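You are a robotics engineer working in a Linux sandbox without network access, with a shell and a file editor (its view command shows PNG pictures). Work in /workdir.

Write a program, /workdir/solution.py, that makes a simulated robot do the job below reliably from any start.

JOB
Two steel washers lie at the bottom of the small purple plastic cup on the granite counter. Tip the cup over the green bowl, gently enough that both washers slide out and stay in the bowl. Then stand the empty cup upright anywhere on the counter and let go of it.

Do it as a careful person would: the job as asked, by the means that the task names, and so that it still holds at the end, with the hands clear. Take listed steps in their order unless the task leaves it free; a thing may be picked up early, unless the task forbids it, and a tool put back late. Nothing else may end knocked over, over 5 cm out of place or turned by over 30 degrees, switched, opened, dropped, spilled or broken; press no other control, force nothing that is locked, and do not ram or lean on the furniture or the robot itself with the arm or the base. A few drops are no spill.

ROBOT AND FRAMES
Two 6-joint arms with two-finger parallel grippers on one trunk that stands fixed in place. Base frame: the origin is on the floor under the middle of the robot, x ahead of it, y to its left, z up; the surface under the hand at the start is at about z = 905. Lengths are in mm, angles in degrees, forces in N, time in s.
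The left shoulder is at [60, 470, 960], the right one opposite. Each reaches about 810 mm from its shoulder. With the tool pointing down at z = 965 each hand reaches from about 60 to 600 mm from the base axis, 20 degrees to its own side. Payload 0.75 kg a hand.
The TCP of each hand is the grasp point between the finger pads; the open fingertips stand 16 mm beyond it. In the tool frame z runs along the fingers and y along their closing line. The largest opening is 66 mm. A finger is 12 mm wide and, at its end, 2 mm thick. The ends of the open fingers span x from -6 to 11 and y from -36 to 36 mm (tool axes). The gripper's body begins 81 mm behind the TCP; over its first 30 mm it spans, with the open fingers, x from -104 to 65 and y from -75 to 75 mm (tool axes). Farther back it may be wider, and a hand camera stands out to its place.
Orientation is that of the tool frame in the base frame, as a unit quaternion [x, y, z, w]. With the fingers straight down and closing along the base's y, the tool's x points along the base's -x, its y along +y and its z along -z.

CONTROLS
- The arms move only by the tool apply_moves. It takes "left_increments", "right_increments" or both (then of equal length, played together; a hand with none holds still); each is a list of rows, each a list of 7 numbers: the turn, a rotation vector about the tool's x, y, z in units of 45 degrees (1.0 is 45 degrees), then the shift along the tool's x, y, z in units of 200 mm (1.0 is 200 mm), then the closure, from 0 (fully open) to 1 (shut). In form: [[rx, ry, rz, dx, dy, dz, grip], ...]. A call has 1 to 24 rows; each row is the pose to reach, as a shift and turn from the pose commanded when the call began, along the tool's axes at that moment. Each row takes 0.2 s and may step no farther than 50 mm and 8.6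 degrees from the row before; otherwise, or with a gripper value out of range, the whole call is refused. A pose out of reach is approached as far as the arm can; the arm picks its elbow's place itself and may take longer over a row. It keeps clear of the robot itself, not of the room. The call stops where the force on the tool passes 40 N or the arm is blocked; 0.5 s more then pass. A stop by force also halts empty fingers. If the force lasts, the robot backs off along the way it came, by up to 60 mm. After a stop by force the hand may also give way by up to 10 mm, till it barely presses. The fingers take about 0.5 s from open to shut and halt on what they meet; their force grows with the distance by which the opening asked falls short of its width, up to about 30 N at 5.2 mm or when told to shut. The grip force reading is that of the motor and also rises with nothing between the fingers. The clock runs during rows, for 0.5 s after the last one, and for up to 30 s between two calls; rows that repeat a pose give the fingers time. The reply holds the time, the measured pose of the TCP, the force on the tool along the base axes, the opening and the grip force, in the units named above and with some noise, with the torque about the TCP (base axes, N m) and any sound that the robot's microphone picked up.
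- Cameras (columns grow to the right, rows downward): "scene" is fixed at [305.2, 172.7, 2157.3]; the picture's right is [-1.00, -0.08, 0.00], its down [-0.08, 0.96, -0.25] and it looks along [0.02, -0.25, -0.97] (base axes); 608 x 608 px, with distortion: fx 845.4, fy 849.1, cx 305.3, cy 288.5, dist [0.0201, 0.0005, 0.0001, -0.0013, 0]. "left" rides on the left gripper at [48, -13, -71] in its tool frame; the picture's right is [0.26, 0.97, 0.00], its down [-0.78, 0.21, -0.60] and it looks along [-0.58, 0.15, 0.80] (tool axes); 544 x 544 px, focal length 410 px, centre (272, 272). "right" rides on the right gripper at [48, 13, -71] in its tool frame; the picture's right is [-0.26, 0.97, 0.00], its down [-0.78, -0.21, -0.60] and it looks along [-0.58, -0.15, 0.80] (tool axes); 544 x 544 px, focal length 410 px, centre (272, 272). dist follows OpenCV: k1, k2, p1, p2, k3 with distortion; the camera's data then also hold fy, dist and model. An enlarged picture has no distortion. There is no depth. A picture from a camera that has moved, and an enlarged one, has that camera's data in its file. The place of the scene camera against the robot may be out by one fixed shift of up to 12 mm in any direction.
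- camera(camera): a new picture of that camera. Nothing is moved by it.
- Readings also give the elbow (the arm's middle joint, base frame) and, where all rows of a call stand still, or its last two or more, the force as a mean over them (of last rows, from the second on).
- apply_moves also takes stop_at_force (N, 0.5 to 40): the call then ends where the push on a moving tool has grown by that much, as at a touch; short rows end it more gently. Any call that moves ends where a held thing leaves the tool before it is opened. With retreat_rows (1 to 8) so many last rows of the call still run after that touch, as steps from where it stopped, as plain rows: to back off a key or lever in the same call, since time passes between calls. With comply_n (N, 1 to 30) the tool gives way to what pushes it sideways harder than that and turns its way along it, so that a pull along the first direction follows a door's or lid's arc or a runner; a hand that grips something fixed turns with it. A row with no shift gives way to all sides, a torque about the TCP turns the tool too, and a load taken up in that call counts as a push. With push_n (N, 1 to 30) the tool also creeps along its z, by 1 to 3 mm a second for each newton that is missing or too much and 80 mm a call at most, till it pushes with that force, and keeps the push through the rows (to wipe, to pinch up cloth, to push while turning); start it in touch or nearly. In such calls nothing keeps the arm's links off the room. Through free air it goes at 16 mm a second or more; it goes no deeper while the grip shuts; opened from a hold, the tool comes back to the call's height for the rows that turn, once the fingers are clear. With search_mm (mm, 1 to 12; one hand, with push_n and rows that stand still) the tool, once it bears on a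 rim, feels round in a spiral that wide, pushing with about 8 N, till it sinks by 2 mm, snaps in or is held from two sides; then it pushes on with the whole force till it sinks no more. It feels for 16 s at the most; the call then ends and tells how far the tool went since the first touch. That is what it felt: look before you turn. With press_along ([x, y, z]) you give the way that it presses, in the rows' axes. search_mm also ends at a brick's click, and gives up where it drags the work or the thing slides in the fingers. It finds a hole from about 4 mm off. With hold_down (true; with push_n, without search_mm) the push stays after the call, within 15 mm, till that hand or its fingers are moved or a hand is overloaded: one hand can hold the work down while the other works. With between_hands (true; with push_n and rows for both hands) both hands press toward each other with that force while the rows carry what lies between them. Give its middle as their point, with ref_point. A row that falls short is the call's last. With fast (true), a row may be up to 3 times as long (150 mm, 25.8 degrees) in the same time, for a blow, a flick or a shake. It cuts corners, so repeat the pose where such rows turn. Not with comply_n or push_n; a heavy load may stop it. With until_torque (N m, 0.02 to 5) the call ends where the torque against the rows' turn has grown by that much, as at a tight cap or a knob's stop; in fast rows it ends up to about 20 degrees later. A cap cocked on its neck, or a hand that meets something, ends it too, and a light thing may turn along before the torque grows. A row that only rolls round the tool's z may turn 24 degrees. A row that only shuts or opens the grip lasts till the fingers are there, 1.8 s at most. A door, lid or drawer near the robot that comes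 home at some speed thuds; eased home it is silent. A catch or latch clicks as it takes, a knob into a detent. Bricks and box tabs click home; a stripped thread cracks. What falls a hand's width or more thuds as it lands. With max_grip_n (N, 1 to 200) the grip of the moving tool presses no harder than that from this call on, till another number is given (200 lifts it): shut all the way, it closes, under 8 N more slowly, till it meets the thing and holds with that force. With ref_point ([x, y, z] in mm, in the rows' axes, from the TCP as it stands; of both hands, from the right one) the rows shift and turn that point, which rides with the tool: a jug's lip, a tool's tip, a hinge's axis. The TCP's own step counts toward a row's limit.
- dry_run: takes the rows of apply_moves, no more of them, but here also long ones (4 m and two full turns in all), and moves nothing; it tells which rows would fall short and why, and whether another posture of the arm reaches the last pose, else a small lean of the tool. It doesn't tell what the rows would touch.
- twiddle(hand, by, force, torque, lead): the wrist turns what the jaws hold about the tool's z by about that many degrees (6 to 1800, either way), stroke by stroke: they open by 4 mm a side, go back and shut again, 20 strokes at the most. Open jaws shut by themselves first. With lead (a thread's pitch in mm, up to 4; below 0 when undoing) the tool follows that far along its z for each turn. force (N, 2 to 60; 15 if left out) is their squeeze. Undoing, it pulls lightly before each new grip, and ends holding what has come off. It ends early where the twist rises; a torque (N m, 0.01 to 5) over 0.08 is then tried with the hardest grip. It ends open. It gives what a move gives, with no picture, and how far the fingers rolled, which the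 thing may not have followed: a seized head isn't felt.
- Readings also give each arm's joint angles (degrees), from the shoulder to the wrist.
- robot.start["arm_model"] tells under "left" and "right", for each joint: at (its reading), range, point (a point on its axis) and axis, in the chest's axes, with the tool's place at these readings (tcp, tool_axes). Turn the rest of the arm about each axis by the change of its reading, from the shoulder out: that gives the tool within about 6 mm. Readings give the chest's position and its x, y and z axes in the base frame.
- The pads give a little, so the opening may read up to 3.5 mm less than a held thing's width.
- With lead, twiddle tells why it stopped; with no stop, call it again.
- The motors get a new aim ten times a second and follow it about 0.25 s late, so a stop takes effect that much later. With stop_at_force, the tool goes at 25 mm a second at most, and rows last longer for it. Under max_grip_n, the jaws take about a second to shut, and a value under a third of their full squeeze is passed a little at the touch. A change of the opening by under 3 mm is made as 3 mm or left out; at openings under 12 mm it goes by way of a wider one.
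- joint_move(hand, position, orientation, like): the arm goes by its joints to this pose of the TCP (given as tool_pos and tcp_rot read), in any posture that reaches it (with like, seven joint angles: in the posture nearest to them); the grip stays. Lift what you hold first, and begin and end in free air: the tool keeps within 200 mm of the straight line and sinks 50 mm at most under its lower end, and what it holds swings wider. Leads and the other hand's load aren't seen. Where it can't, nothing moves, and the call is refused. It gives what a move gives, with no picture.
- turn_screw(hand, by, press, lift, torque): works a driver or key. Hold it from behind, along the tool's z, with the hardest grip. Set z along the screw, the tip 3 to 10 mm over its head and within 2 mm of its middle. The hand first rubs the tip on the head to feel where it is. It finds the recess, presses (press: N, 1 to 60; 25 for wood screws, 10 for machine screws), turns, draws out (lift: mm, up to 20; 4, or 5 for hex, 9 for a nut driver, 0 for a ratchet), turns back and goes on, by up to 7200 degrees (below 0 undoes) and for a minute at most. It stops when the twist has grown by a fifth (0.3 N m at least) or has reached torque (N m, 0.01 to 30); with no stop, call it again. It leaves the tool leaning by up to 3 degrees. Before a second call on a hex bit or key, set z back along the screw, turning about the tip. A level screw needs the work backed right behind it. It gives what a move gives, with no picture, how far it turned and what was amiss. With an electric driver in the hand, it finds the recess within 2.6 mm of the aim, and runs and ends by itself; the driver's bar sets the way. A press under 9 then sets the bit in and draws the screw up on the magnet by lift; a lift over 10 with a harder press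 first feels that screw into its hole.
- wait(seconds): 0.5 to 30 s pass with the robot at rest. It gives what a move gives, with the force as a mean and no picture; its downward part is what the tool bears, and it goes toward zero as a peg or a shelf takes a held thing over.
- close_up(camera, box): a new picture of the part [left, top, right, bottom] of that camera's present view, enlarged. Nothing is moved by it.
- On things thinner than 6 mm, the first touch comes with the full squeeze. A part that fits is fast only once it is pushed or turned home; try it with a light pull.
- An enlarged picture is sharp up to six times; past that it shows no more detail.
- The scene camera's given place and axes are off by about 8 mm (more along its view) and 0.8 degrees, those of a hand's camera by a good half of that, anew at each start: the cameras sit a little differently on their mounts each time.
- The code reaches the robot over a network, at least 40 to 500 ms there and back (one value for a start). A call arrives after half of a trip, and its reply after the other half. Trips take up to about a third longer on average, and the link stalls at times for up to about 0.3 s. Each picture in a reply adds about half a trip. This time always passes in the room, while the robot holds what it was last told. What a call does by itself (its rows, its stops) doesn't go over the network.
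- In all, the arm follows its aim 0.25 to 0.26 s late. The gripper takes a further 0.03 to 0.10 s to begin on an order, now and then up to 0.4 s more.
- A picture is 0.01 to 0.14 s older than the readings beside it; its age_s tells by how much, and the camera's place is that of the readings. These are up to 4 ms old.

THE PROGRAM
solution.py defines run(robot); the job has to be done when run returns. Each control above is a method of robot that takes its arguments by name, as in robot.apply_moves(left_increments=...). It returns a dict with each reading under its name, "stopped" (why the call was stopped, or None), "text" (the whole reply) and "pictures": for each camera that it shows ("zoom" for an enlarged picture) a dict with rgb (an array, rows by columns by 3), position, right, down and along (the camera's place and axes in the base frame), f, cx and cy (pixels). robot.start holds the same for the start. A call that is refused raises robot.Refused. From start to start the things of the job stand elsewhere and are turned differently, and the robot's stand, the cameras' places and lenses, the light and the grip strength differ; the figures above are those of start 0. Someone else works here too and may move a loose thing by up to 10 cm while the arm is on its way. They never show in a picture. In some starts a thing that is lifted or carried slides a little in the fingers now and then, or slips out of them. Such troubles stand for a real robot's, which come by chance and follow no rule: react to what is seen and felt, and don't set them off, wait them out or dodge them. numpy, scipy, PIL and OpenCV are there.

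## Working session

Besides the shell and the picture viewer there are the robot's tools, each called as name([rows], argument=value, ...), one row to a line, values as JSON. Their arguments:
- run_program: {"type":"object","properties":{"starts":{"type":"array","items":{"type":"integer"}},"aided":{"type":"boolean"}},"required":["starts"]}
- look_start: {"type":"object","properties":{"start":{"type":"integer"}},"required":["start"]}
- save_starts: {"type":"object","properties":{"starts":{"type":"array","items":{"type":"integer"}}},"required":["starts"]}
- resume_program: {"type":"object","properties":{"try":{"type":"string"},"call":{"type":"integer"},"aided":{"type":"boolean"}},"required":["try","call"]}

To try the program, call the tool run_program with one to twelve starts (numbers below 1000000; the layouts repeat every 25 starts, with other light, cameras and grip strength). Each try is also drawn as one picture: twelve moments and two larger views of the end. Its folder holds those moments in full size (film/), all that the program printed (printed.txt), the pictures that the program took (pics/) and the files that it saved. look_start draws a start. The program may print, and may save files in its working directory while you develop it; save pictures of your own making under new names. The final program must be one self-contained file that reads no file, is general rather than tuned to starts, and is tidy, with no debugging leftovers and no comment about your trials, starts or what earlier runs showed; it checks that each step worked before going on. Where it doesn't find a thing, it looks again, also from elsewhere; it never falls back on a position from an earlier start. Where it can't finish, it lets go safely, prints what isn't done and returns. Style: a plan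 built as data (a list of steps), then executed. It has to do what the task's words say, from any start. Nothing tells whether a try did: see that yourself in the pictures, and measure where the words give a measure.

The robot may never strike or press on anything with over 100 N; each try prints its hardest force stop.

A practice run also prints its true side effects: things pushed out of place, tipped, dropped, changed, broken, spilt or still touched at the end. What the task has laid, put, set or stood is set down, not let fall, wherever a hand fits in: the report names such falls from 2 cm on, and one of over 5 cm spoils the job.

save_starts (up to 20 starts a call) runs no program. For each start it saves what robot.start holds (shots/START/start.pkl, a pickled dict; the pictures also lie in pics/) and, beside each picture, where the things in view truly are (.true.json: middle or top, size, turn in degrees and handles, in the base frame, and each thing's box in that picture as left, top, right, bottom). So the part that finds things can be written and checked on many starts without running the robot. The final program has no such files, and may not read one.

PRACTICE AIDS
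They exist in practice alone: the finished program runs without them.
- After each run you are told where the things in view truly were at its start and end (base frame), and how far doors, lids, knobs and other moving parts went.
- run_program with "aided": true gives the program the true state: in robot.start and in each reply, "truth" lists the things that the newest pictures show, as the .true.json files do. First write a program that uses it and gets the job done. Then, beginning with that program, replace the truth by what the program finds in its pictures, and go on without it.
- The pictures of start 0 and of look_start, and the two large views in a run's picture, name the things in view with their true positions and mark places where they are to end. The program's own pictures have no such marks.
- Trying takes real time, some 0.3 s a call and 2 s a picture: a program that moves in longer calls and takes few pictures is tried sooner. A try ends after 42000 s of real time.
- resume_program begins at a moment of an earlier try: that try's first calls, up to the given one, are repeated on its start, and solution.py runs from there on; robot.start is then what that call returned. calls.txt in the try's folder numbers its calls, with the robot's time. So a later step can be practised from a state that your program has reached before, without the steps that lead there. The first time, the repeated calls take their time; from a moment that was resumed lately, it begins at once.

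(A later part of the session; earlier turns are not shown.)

View /workdir/pics/m0.png

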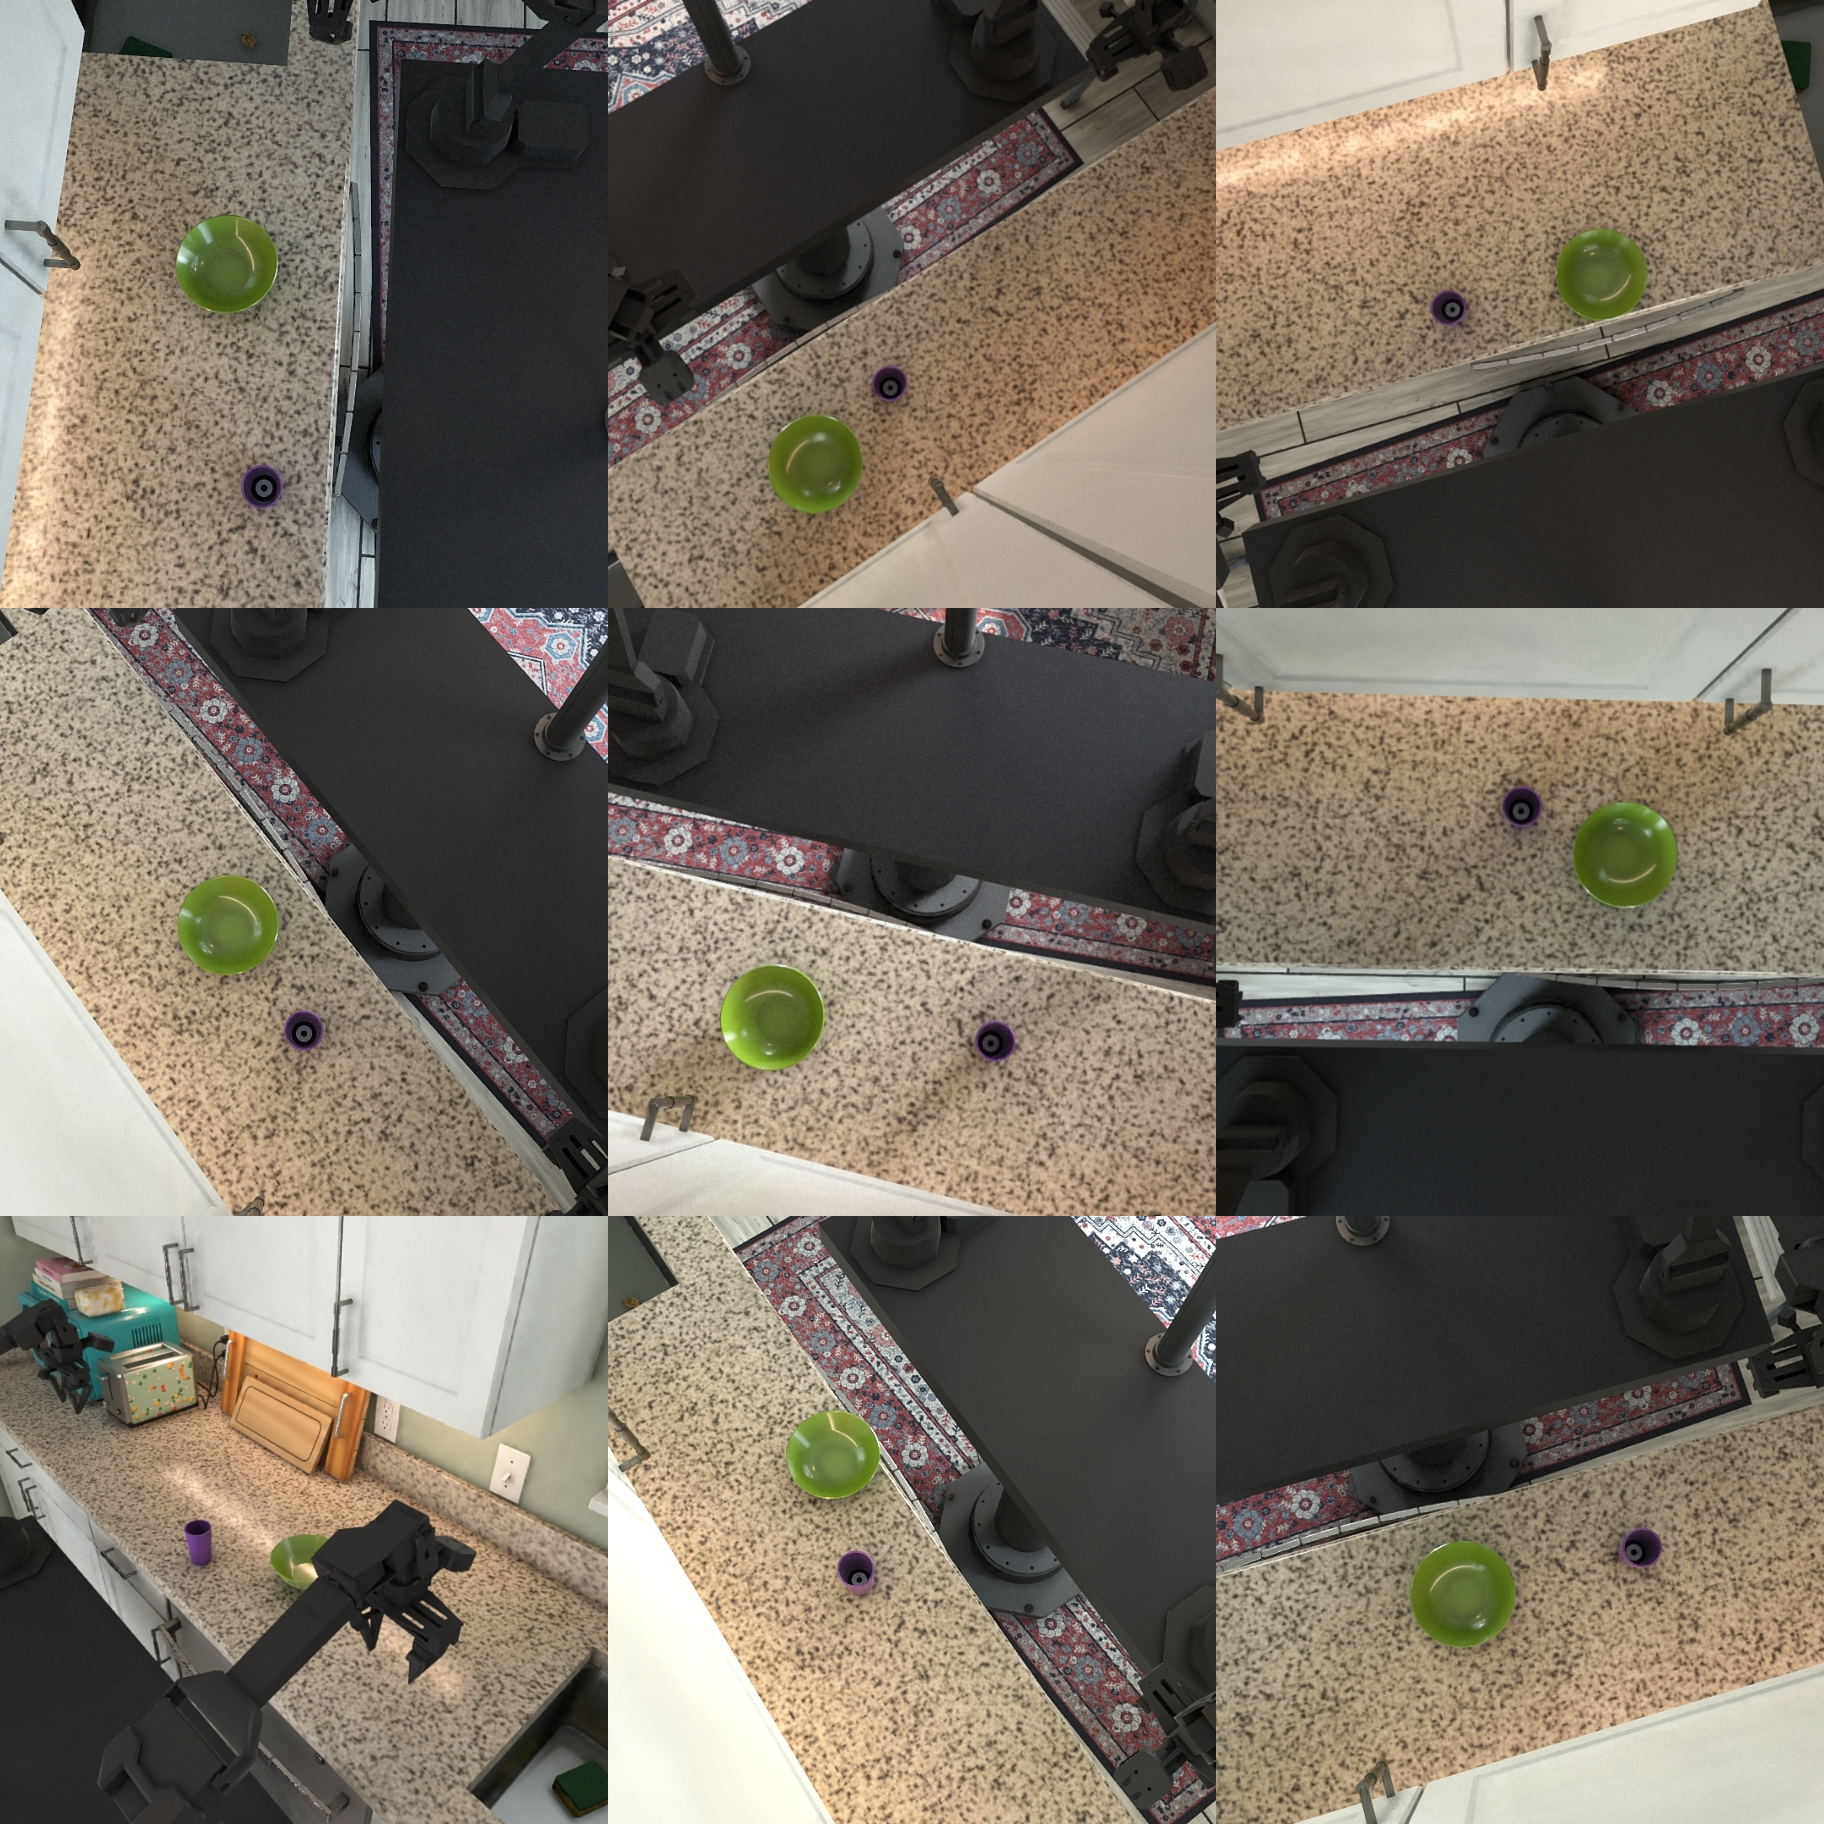

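View /workdir/pics/m1.png

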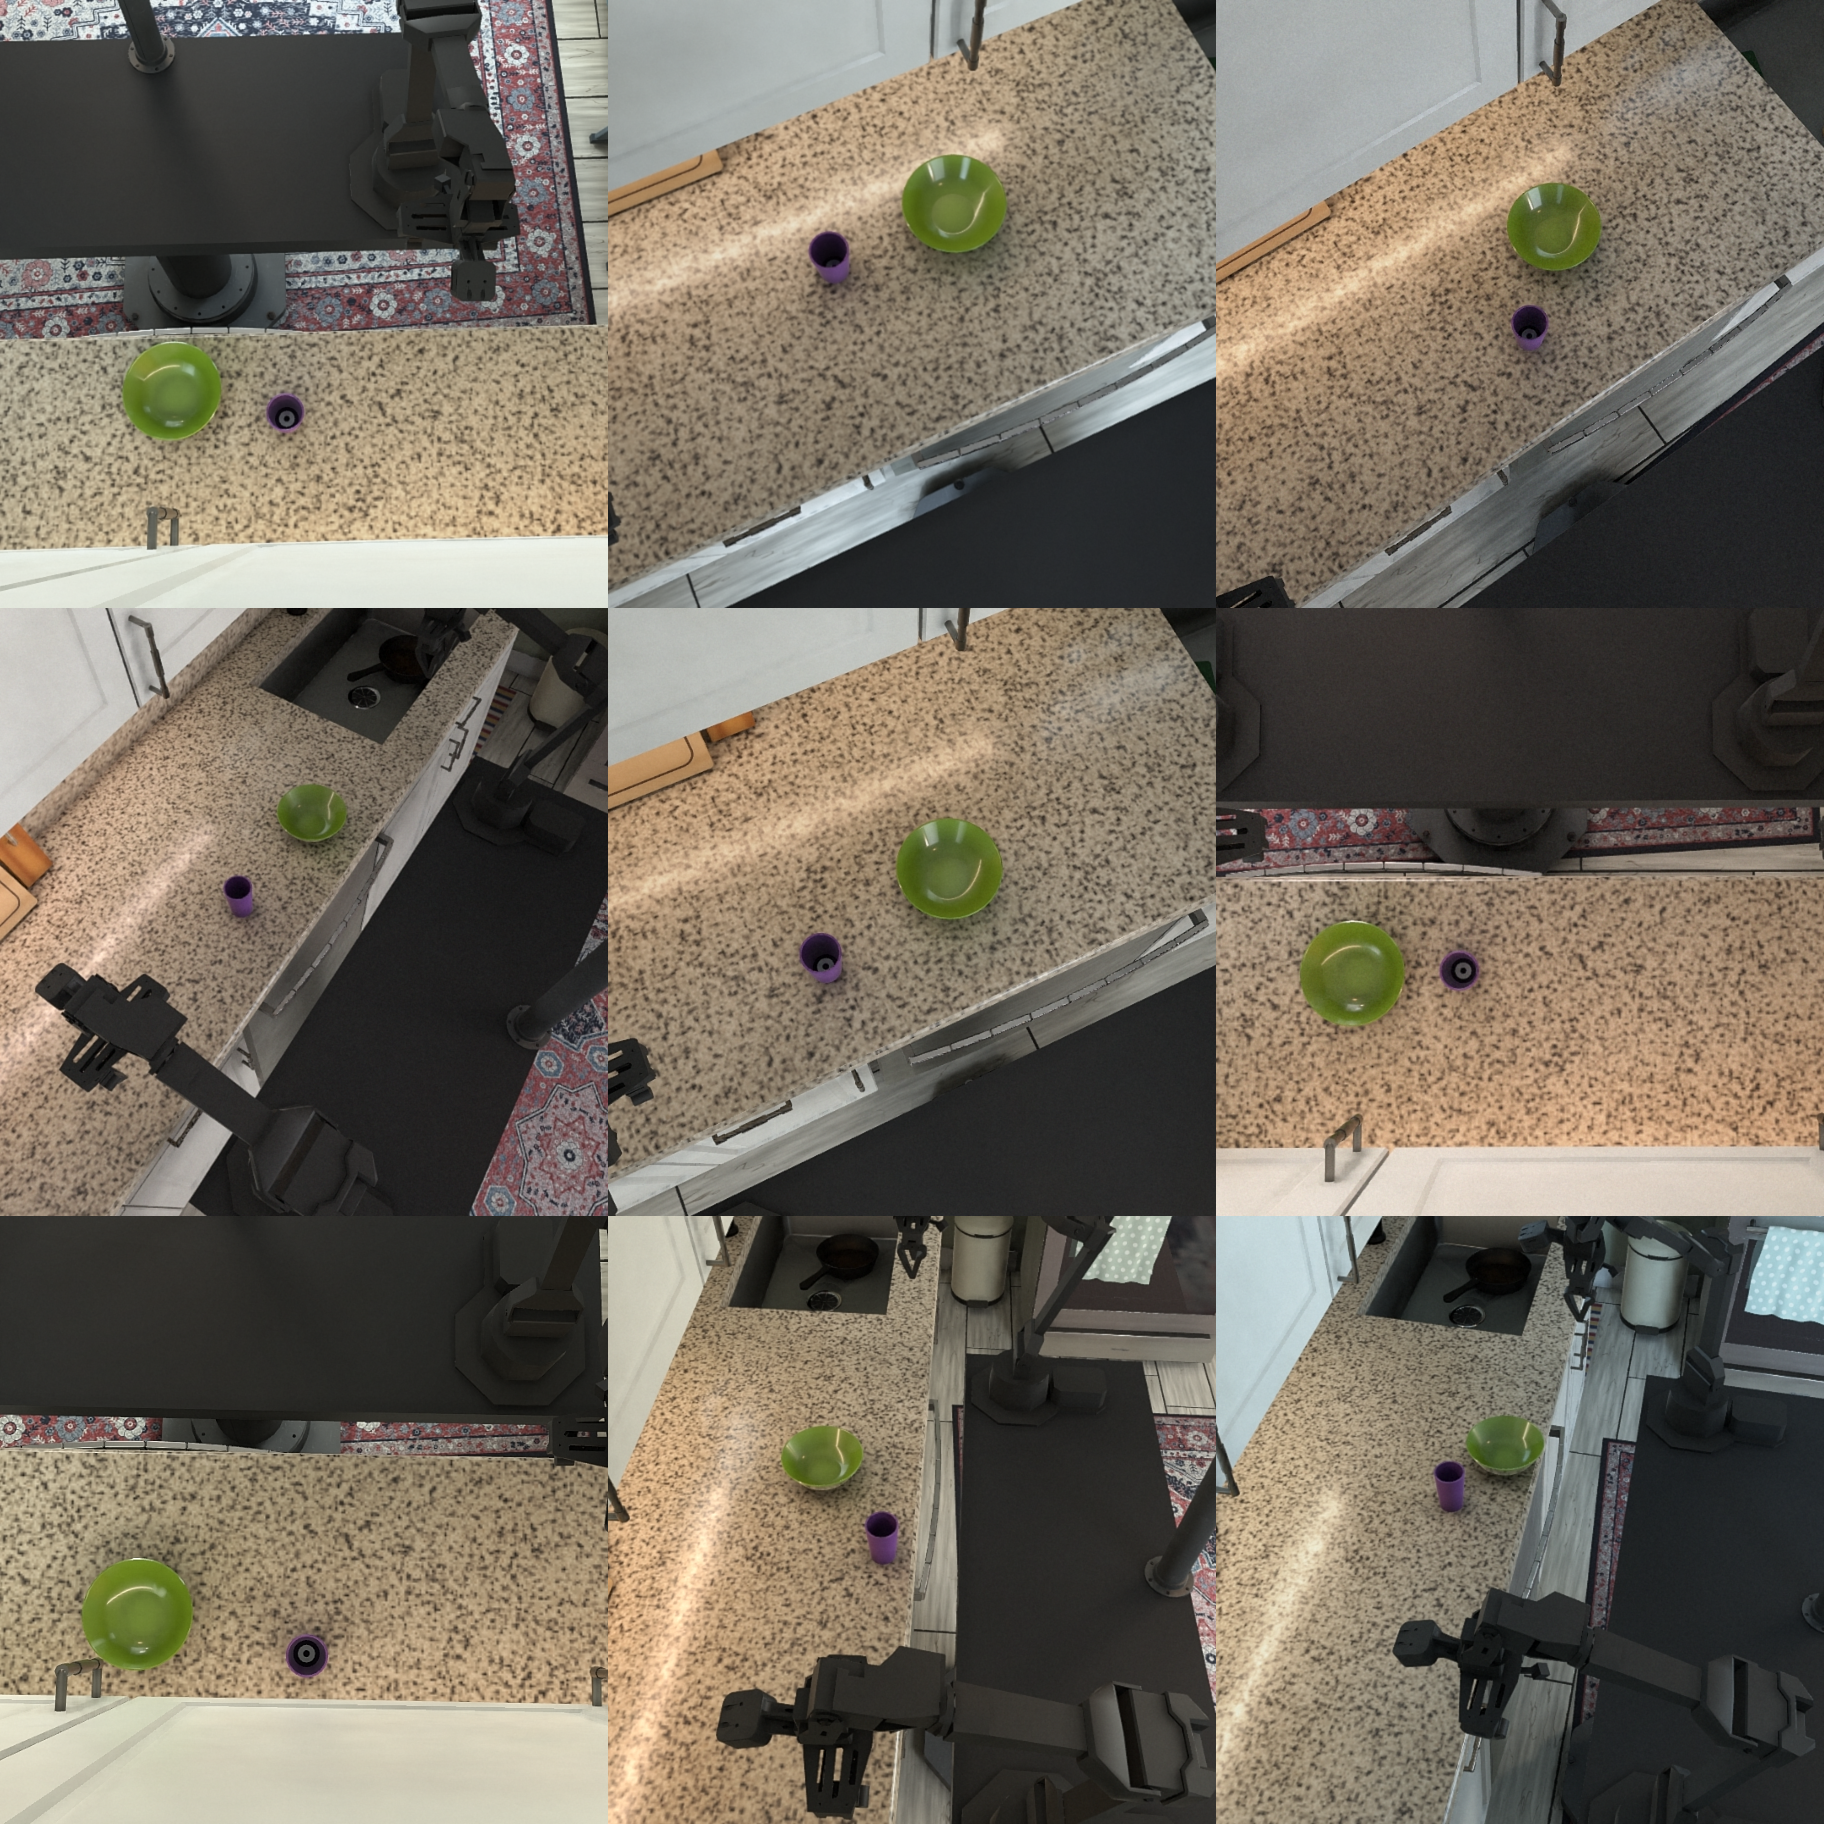

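View /workdir/pics/m2.png

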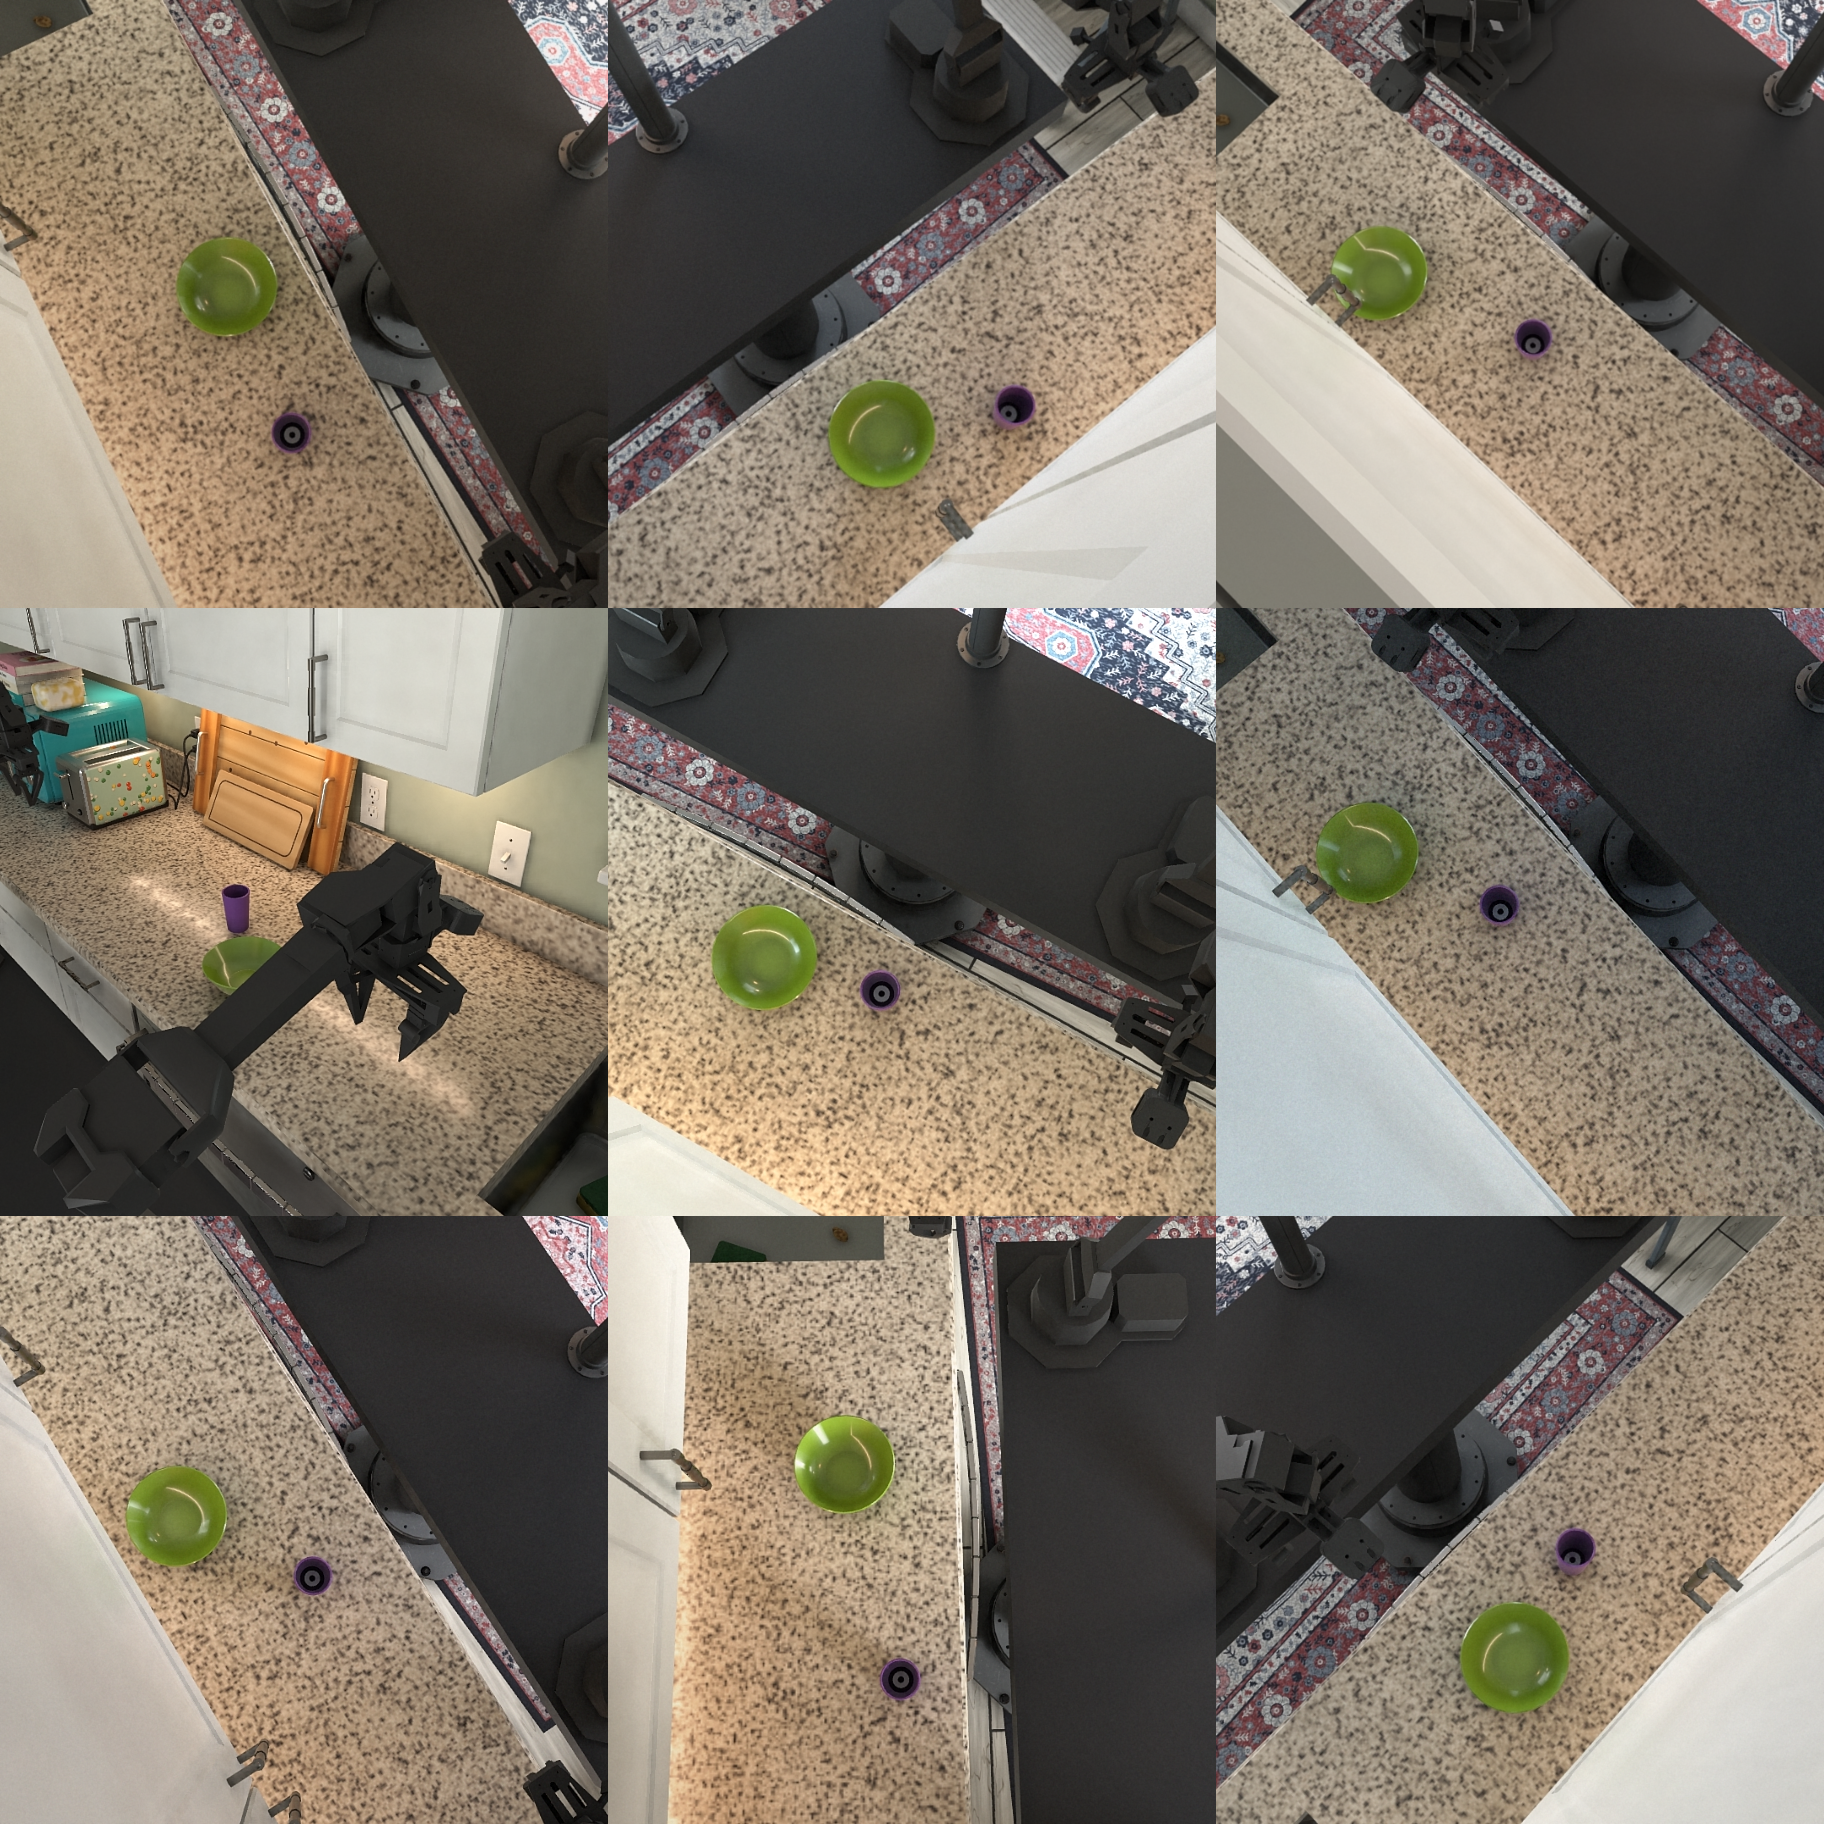

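```bash
cd /workdir && cat > kin.py <<'E'
import numpy as np
from scipy.spatial.transform import Rotation

def rot(axis, degrees):
    c, s = np.cos(np.radians(degrees)), np.sin(np.radians(degrees))
    if axis == "x":
        return np.array([[1, 0, 0], [0, c, -s], [0, s, c]])
    if axis == "y":
        return np.array([[c, 0, s], [0, 1, 0], [-s, 0, c]])
    return np.array([[c, -s, 0], [s, c, 0], [0, 0, 1]])

LINK_TO_TOOL = np.array([[0, 0, 1.0], [0, 1, 0], [-1, 0, 0]])

def aim(heading, pitch, roll):
    return rot("z", heading) @ rot("y", pitch) @ rot("x", roll) @ LINK_TO_TOOL

class Kin:
    def __init__(self, start, side):
        m = start["arm_model"][side]
        pts = np.array(m["point"]) + np.array(start["chest position"]).round()
        self.shoulder = pts[1]
        upper, fore = pts[3] - pts[1], pts[5] - pts[3]
        self.upper, self.fore = np.linalg.norm(upper), np.linalg.norm(fore)
        self.hand = np.linalg.norm(np.array(m["tcp"]) - m["point"][5])
        e1 = np.degrees(np.arctan2(upper[2], upper[0])); e2 = np.degrees(np.arctan2(fore[2], fore[0]))
        self.o1 = m["at"][1] + e1
        self.o2 = m["at"][3] - (e1 - e2)
        self.sign = m["axis"][0][2]
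        self.range = np.array(m["range"])
    def fk(self, q):
        s = self.sign
        e1 = self.o1 - q[1]; e2 = e1 - (q[3] - self.o2)
        Z = rot("z", s * q[0])
        elbow = self.shoulder + self.upper * (Z @ rot("y", -e1))[:, 0]
        F = Z @ rot("y", -e2)
        wrist = elbow + self.fore * F[:, 0]
        R = F @ rot("x", s * q[4]) @ rot("y", q[5]) @ rot("x", s * q[6]) @ LINK_TO_TOOL
        return wrist + self.hand * R[:, 2], R
    def ik(self, p, R):
        w = p - self.hand * R[:, 2] - self.shoulder
        d = np.linalg.norm(w)
        if d > self.upper + self.fore - 1: return []
        a = np.degrees(np.arctan2(w[1], w[0]))
        el = np.degrees(np.arcsin(w[2] / d))
        e1 = el + np.degrees(np.arccos((self.upper**2 + d * d - self.fore**2) / (2 * self.upper * d)))
        e2 = el - np.degrees(np.arccos((self.fore**2 + d * d - self.upper**2) / (2 * self.fore * d)))
        M = (rot("z", a) @ rot("y", -e2)).T @ R @ LINK_TO_TOOL.T
        out = []
        for k in (1, -1):
            pitch = k * np.degrees(np.arccos(np.clip(M[0, 0], -1, 1)))
            r1 = np.degrees(np.arctan2(k * M[1, 0], -k * M[2, 0]))
            r2 = np.degrees(np.arctan2(k * M[0, 1], k * M[0, 2]))
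            q = np.array([self.sign * a, self.o1 - e1, 0, self.o2 + e1 - e2, self.sign * r1, pitch, self.sign * r2])
            if np.all(q >= self.range[:, 0]) and np.all(q <= self.range[:, 1]): out.append(q)
        return out
E
cat > exp1.py <<'E'

import pickle, time
class Arm:
    def __init__(s, robot, side):
        s.robot, s.side = robot, side
        s.kin = Kin(robot.start, side); s.grip = 0
        s.take(robot.start); s.cp, s.cR = s.p.copy(), s.R.copy()
    def take(s, r):
        s.r = r
        s.p = np.array(r[s.side+"_tool_pos"]); s.R = Rotation.from_quat(r[s.side+"_tcp_rot"]).as_matrix()
        s.q = np.array(r[s.side+"_joint angles"])
    def play(s, poses, **kw):
        for i in range(0, len(poses), 24):
            ch = poses[i:i+24]
            rows = [[*(Rotation.from_matrix(s.cR.T @ R).as_rotvec(degrees=True)/45), *(s.cR.T @ (p - s.cp)/200), s.grip] for p, R in ch]
            r = s.robot.apply_moves(**{s.side+"_increments": [[float(x) for x in row] for row in rows]}, **kw)
            s.take(r); s.cp, s.cR = ch[-1]
            print("t",r["clock"],"cmd", s.cp.round(1), "err", (s.p-s.cp).round(1), "rot", Rotation.from_matrix(s.R@s.cR.T).as_rotvec(degrees=True).round(1), "q", s.q, "F", r[s.side+"_contact_force"], "w", r[s.side+"_gripper_width"], r[s.side+"_gripper_force"], r["stopped"], list(r["pictures"]))
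            if r["stopped"]: print(r["text"])
    def line(s, p, R, mm=20, deg=5, **kw):
        v = Rotation.from_matrix(s.cR.T @ R).as_rotvec()
        n = int(max(1, np.ceil(np.linalg.norm(p-s.cp)/mm), np.ceil(np.degrees(np.linalg.norm(v))/deg)))
        s.play([(s.cp+(p-s.cp)*t, s.cR@Rotation.from_rotvec(v*t).as_matrix()) for t in np.arange(1,n+1)/n], **kw)
    def joints(s, q, deg=4):
        q0 = min(s.kin.ik(s.cp, s.cR), key=lambda x: np.abs(x-s.q).max())
        n = int(np.ceil(np.linalg.norm(q-q0)/deg))
        s.play([s.kin.fk(q0+(q-q0)*t) for t in np.arange(1,n+1)/n])
def things(r):
    return [(t["name"], t.get("centre"), t.get("tilt"), t.get("yaw")) for t in r.get("truth", []) if "centre" in t and "size" in t]
def run(robot):
    print(robot.start["truth"], [x for x in dir(robot) if not x.startswith('_')])
    T = {t["name"]: t for t in robot.start["truth"]}
    cup = np.array(T["toy cup"]["centre"]); bowl = np.array(T["cereal bowl"]["centre"])
    a = Arm(robot, "left")
    R = aim(-10, 38, 180)
    g = np.array([cup[0], cup[1], 974.])
    f = rot("z", -10)[:, 0]
    p = g - 60*f + [0, 0, 100]
    qs = a.kin.ik(p, R); print(qs)
    a.joints(qs[0], 5)
    print(a.r["text"]); print(things(a.r))
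    r = robot.camera(camera="left"); print(r["text"], list(r))
    r = robot.close_up(camera="scene", box=[200, 400, 408, 608]); print({k: (v if k != "rgb" else v.shape) for k, v in r["pictures"]["zoom"].items()})
    a.line(g - 55*f + [0,0,45], R)
    a.line(a.cp + (g - 55*f + [0,0,45] - a.p), R)
    r = robot.camera(camera="left")
    print(robot.dry_run(left_increments=[[0,0,0,0,0,0.1,0]])["text"])
    print(robot.wait(seconds=1)["text"])
E
cat kin.py exp1.py > solution.py; python3 - <<'E'
import pickle,numpy as np
from kin import *
d=pickle.load(open('shots/0/start.pkl','rb'))
for s in('left','right'):
    k=Kin(d,s); p,R=k.fk(d[s+'_joint angles']); print(p,R.round(3),k.ik(p,R),k.upper,k.fore,k.hand,k.o1,k.o2)
E
```

```text
[ 300.12385238  469.9106631  1158.3351011 ] [[-1.    -0.001 -0.007]
 [-0.001  1.     0.002]
 [ 0.007  0.002 -1.   ]] [array([ 1.000e-01, -1.930e+01,  0.000e+00,  9.080e+01, -1.000e-01,
        1.089e+02,  1.000e-01])] 305.8239035785136 300.00608327165634 199.7046318942052 78.78386448827402 11.227517695268546
[ 299.98672145 -470.         1158.77656592] [[-1.    -0.005 -0.007]
 [-0.005  1.     0.   ]
 [ 0.007  0.    -1.   ]] [array([  0. , -19.3,   0. ,  90.7,   0. , 109. ,  -0.3])] 305.8098755763129 300.00601660633413 199.70433145027178 78.77531398909674 11.226462008338231
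```

run_program(starts=[0], aided=true)

```text
start 0: the program ran to its end; ended at 15 s after 9 calls; force stops 0; side effects: none; picture: runs/003_start0/film.png
truly, at the start (base frame, mm): toy cup middle [354.0, 140.0, 957.0], turned -90.0 degrees; cereal bowl middle [432.0, -173.0, 944.0], turned 159.0 degrees; washer middle [354.0, 140.0, 921.0], turned -90.0 degrees; granite counter top [480.0, 0.0, 914.0], turned -90.0 degrees
truly, at the end (base frame, mm): toy cup middle [354.0, 140.0, 957.0], turned -90.0 degrees; cereal bowl middle [432.0, -173.0, 944.0], turned 159.0 degrees; washer middle [354.0, 140.0, 921.0], turned -90.0 degrees; granite counter top [480.0, 0.0, 914.0], turned -90.0 degrees
4. ] err [1.1 2.3 2.5] rot [ 0.  -0.   0.8] q [ 74.6  -9.2   0.  112.  -53.7  62.8 -94.9] F [-0.1, 0.8, 5.6] w 66.0 0.1 None []
clock: 7.7
left_tool_pos: [296.0, 152.7, 1076.5]
left_tcp_rot: [0.896, -0.072, 0.437, 0.035]
left_contact_force: [-0.1, 0.8, 5.6]
left_moment: [0.14, 0.14, 0.29]
left_gripper_width: 66.0
left_gripper_force: 0.1
left_joint angles: [74.6, -9.2, 0.0, 112.0, -53.7, 62.8, -94.9]
left_elbow: [63.0, 460.1, 1265.9]
right_tool_pos: [300.1, -469.9, 1158.7]
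right_tcp_rot: [-0.002, 1.0, 0.001, -0.004]
right_contact_force: [-1.0, 0.9, -1.0]
right_moment: [-0.01, -0.21, -0.02]
right_gripper_width: 66.0
right_gripper_force: 0.1
right_joint angles: [0.0, -19.3, 0.0, 90.7, 0.1, 109.0, -0.3]
right_elbow: [16.9, -470.2, 1263.0]
left joints allow a turn about the tool's z of: [80.0, -270.0]
chest position: [0.1, 0.1, 960.0]
chest axes: [[1.0, 0.0, 0.0], [0.0, 1.0, 0.0], [0.0, 0.0, 1.0]]
[('toy cup', [354.0, 140.0, 957.0], 0, -90.0), ('cereal bowl', [432.0, -173.0, 944.0], 0, 159.0), ('washer', [354.0, 140.0, 921.0], 0, -90.0)]
taken ['stopped', 'text', 'taken', 'truth', 'pictures']
{'position': array([ 305.2,  172.7, 2157.3]), 'right': array([-0.9967, -0.0806,  0.    ]), 'down': array([-0.078 ,  0.9646, -0.2519]), 'along': array([ 0.0203, -0.2511, -0.9678]), 'f': 2472.1, 'cx': 307.5, 'cy': -321.9, 'age_s': 0.067, 'rgb': (608, 608, 3)}
t 10.6 cmd [ 299.8  149.6 1019. ] err [-0.8  0.2  2.6] rot [ 0.2 -0.3  0.1] q [ 74.2  -5.5   0.  119.3 -59.4  56.1 -85. ] F [-1.5, -0.5, 5.8] w 66.0 0.0 None []
t 11.7 cmd [ 300.7  149.3 1016.4] err [-0.9  0.8  2.3] rot [ 0.2 -0.3  0. ] q [ 74.   -5.3   0.  119.5 -59.8  55.7 -84.5] F [-1.1, -1.1, 5.5] w 66.0 0.0 None []
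every row is in reach
clock: 14.6
left_tool_pos: [300.0, 150.4, 1018.0]
left_tcp_rot: [0.894, -0.079, 0.439, 0.035]
left_contact_force: [-1.4, -1.5, 4.6]
left_mean force: [-1.39, -0.77, 5.21]
left_moment: [0.1, 0.02, 0.24]
left_gripper_width: 66.0
left_gripper_force: 0.0
left_joint angles: [74.0, -5.2, 0.0, 119.6, -59.8, 55.6, -84.5]
left_elbow: [68.9, 439.1, 1264.1]
right_tool_pos: [300.0, -470.0, 1158.7]
right_tcp_rot: [-0.002, 1.0, 0.001, -0.004]
right_contact_force: [-1.7, 1.1, -1.2]
right_mean force: [-0.43, -0.03, -0.87]
right_moment: [0.01, -0.14, -0.02]
right_gripper_width: 66.0
right_gripper_force: 0.1
right_joint angles: [0.0, -19.3, 0.0, 90.7, 0.1, 109.1, -0.3]
right_elbow: [16.9, -470.2, 1263.0]
chest position: [0.1, 0.1, 960.0]
chest axes: [[1.0, 0.0, 0.0], [0.0, 1.0, 0.0], [0.0, 0.0, 1.0]]
```

```bash
cd /workdir && ls -R runs/003_start0; head -c 2000 runs/003_start0/printed.txt; cat runs/003_start0/calls.txt | cut -c1-200
cat > mont.py <<'E'
import sys
from PIL import Image, ImageDraw
out, cols, size, *fs = sys.argv[1:]
cols, size = int(cols), int(size)
W = Image.new('RGB', (cols*size, size*((len(fs)+cols-1)//cols)))
for i, f in enumerate(fs):
    im = Image.open(f).convert('RGB'); im.thumbnail((size, size))
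    ImageDraw.Draw(im).text((3,3), f[-34:], fill=(255,255,0))
    W.paste(im, (size*(i%cols), size*(i//cols)))
W.save(out)
E
python3 mont.py pics/a.png 3 544 $(ls runs/003_start0/pics/*.png | grep -v 000_)
```

```text
runs/003_start0:
calls.txt
film
film.png
pics
printed.txt
solution.py

runs/003_start0/film:
00_0s.png
01_0s.png
02_6s.png
03_6s.png
04_6s.png
05_6s.png
06_12s.png
07_12s.png
08_12s.png
09_12s.png
10_15s.png
11_15s.png

runs/003_start0/pics:
000_left.json
000_left.png
000_right.json
000_right.png
000_scene.json
000_scene.png
004_left.json
004_left.png
005_zoom.json
005_zoom.png
009_left.json
009_left.png
[{'name': 'toy cup', 'centre': [354.0, 140.0, 957.0], 'size': [56.0, 53.0, 85.0], 'yaw': -90.0, 'tilt': 0, 'foot_top_z': [914.0, 999.0]}, {'name': 'cereal bowl', 'centre': [432.0, -173.0, 944.0], 'size': [150.0, 150.0, 60.0], 'yaw': 159.0, 'tilt': 0, 'foot_top_z': [914.0, 974.0]}, {'name': 'washer', 'centre': [354.0, 140.0, 921.0], 'size': [24.0, 24.0, 2.0], 'yaw': -90.0, 'tilt': 0, 'foot_top_z': [920.0, 922.0]}, {'name': 'granite counter', 'top': [480.0, 0.0, 914.0], 'size': [960.0, 380.0], 'yaw': -90.0}] ['Refused', 'start']
[array([ 74.70342361,  -9.16448591,   0.        , 112.40936751,
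       -53.75820801,  62.04903414, -94.9158978 ]), array([ 74.70342361,  -9.16448591,   0.        , 112.40936751,
       126.24179199, -62.04903414,  85.0841022 ])]
t 5.8 cmd [ 340.3  225.2 1083.5] err [-0.4  0.9  1.8] rot [-0.2 -0.4  0.6] q [ 62.  -11.1   0.  108.6 -44.9  70.5 -77.8] F [0.3, -0.9, 5.1] w 66.0 0.1 None []
t 7.7 cmd [ 294.9  150.4 1074. ] err [1.1 2.3 2.5] rot [ 0.  -0.   0.8] q [ 74.6  -9.2   0.  112.  -53.7  62.8 -94.9] F [-0.1, 0.8, 5.6] w 66.0 0.1 None []
clock: 7.7
left_tool_pos: [296.0, 152.7, 1076.5]
left_tcp_rot: [0.896, -0.072, 0.437, 0.035]
left_contact_force: [-0.1, 0.8, 5.6]
left_moment: [0.14, 0.14, 0.29]
left_gripper_width: 66.0
left_gripper_force: 0.1
left_joint angles: [74.6, -9.2, 0.0, 112.0, -53.7, 62.8, -94.9]
left_elbow: [63.0, 460.1, 1265.9]
right_tool_pos: [300.1, -469.9, 1158.7]
right_tcp_rot: [-0.002, 1.0, 0.001, -0.004]
right_contact_force: [-1.0, 0.9, -1.0]
right_moment: [-0.01, -0.21, -0.02]
right_gripper_width: 66.0
right_gripper_force: 0.1
right_joint angles: [0.0, -19.3, 0.0, 90.7, 0.1, 109.0, -0.3]
right_elbow: [16.9, -470.2, 1263.0]
left joints allow a turn about the tool's z of: [80.0, -270.0]
chest position: [0.1, 0.1, 960.0]
chest axes: [[1.0, 0.0, 0.0], [0.0, 1.0, 0.0], [0.0, 0.0, 1.0]]
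[('toy cup', [354.0, 140.0, 957.0], 0, -90.0), ('cereal bowl', [432.0, -173.0, 944.0], 0, 159.0), ('washer', [354.0, 140.0, 921.0], 0, -90.0)]
ta1 5.8 s apply_moves
2 7.7 s apply_moves
3 8.1 s camera
4 8.7 s close_up
5 10.6 s apply_moves
6 11.7 s apply_moves
7 12.1 s camera
8 12.7 s dry_run
9 14.6 s wait
```

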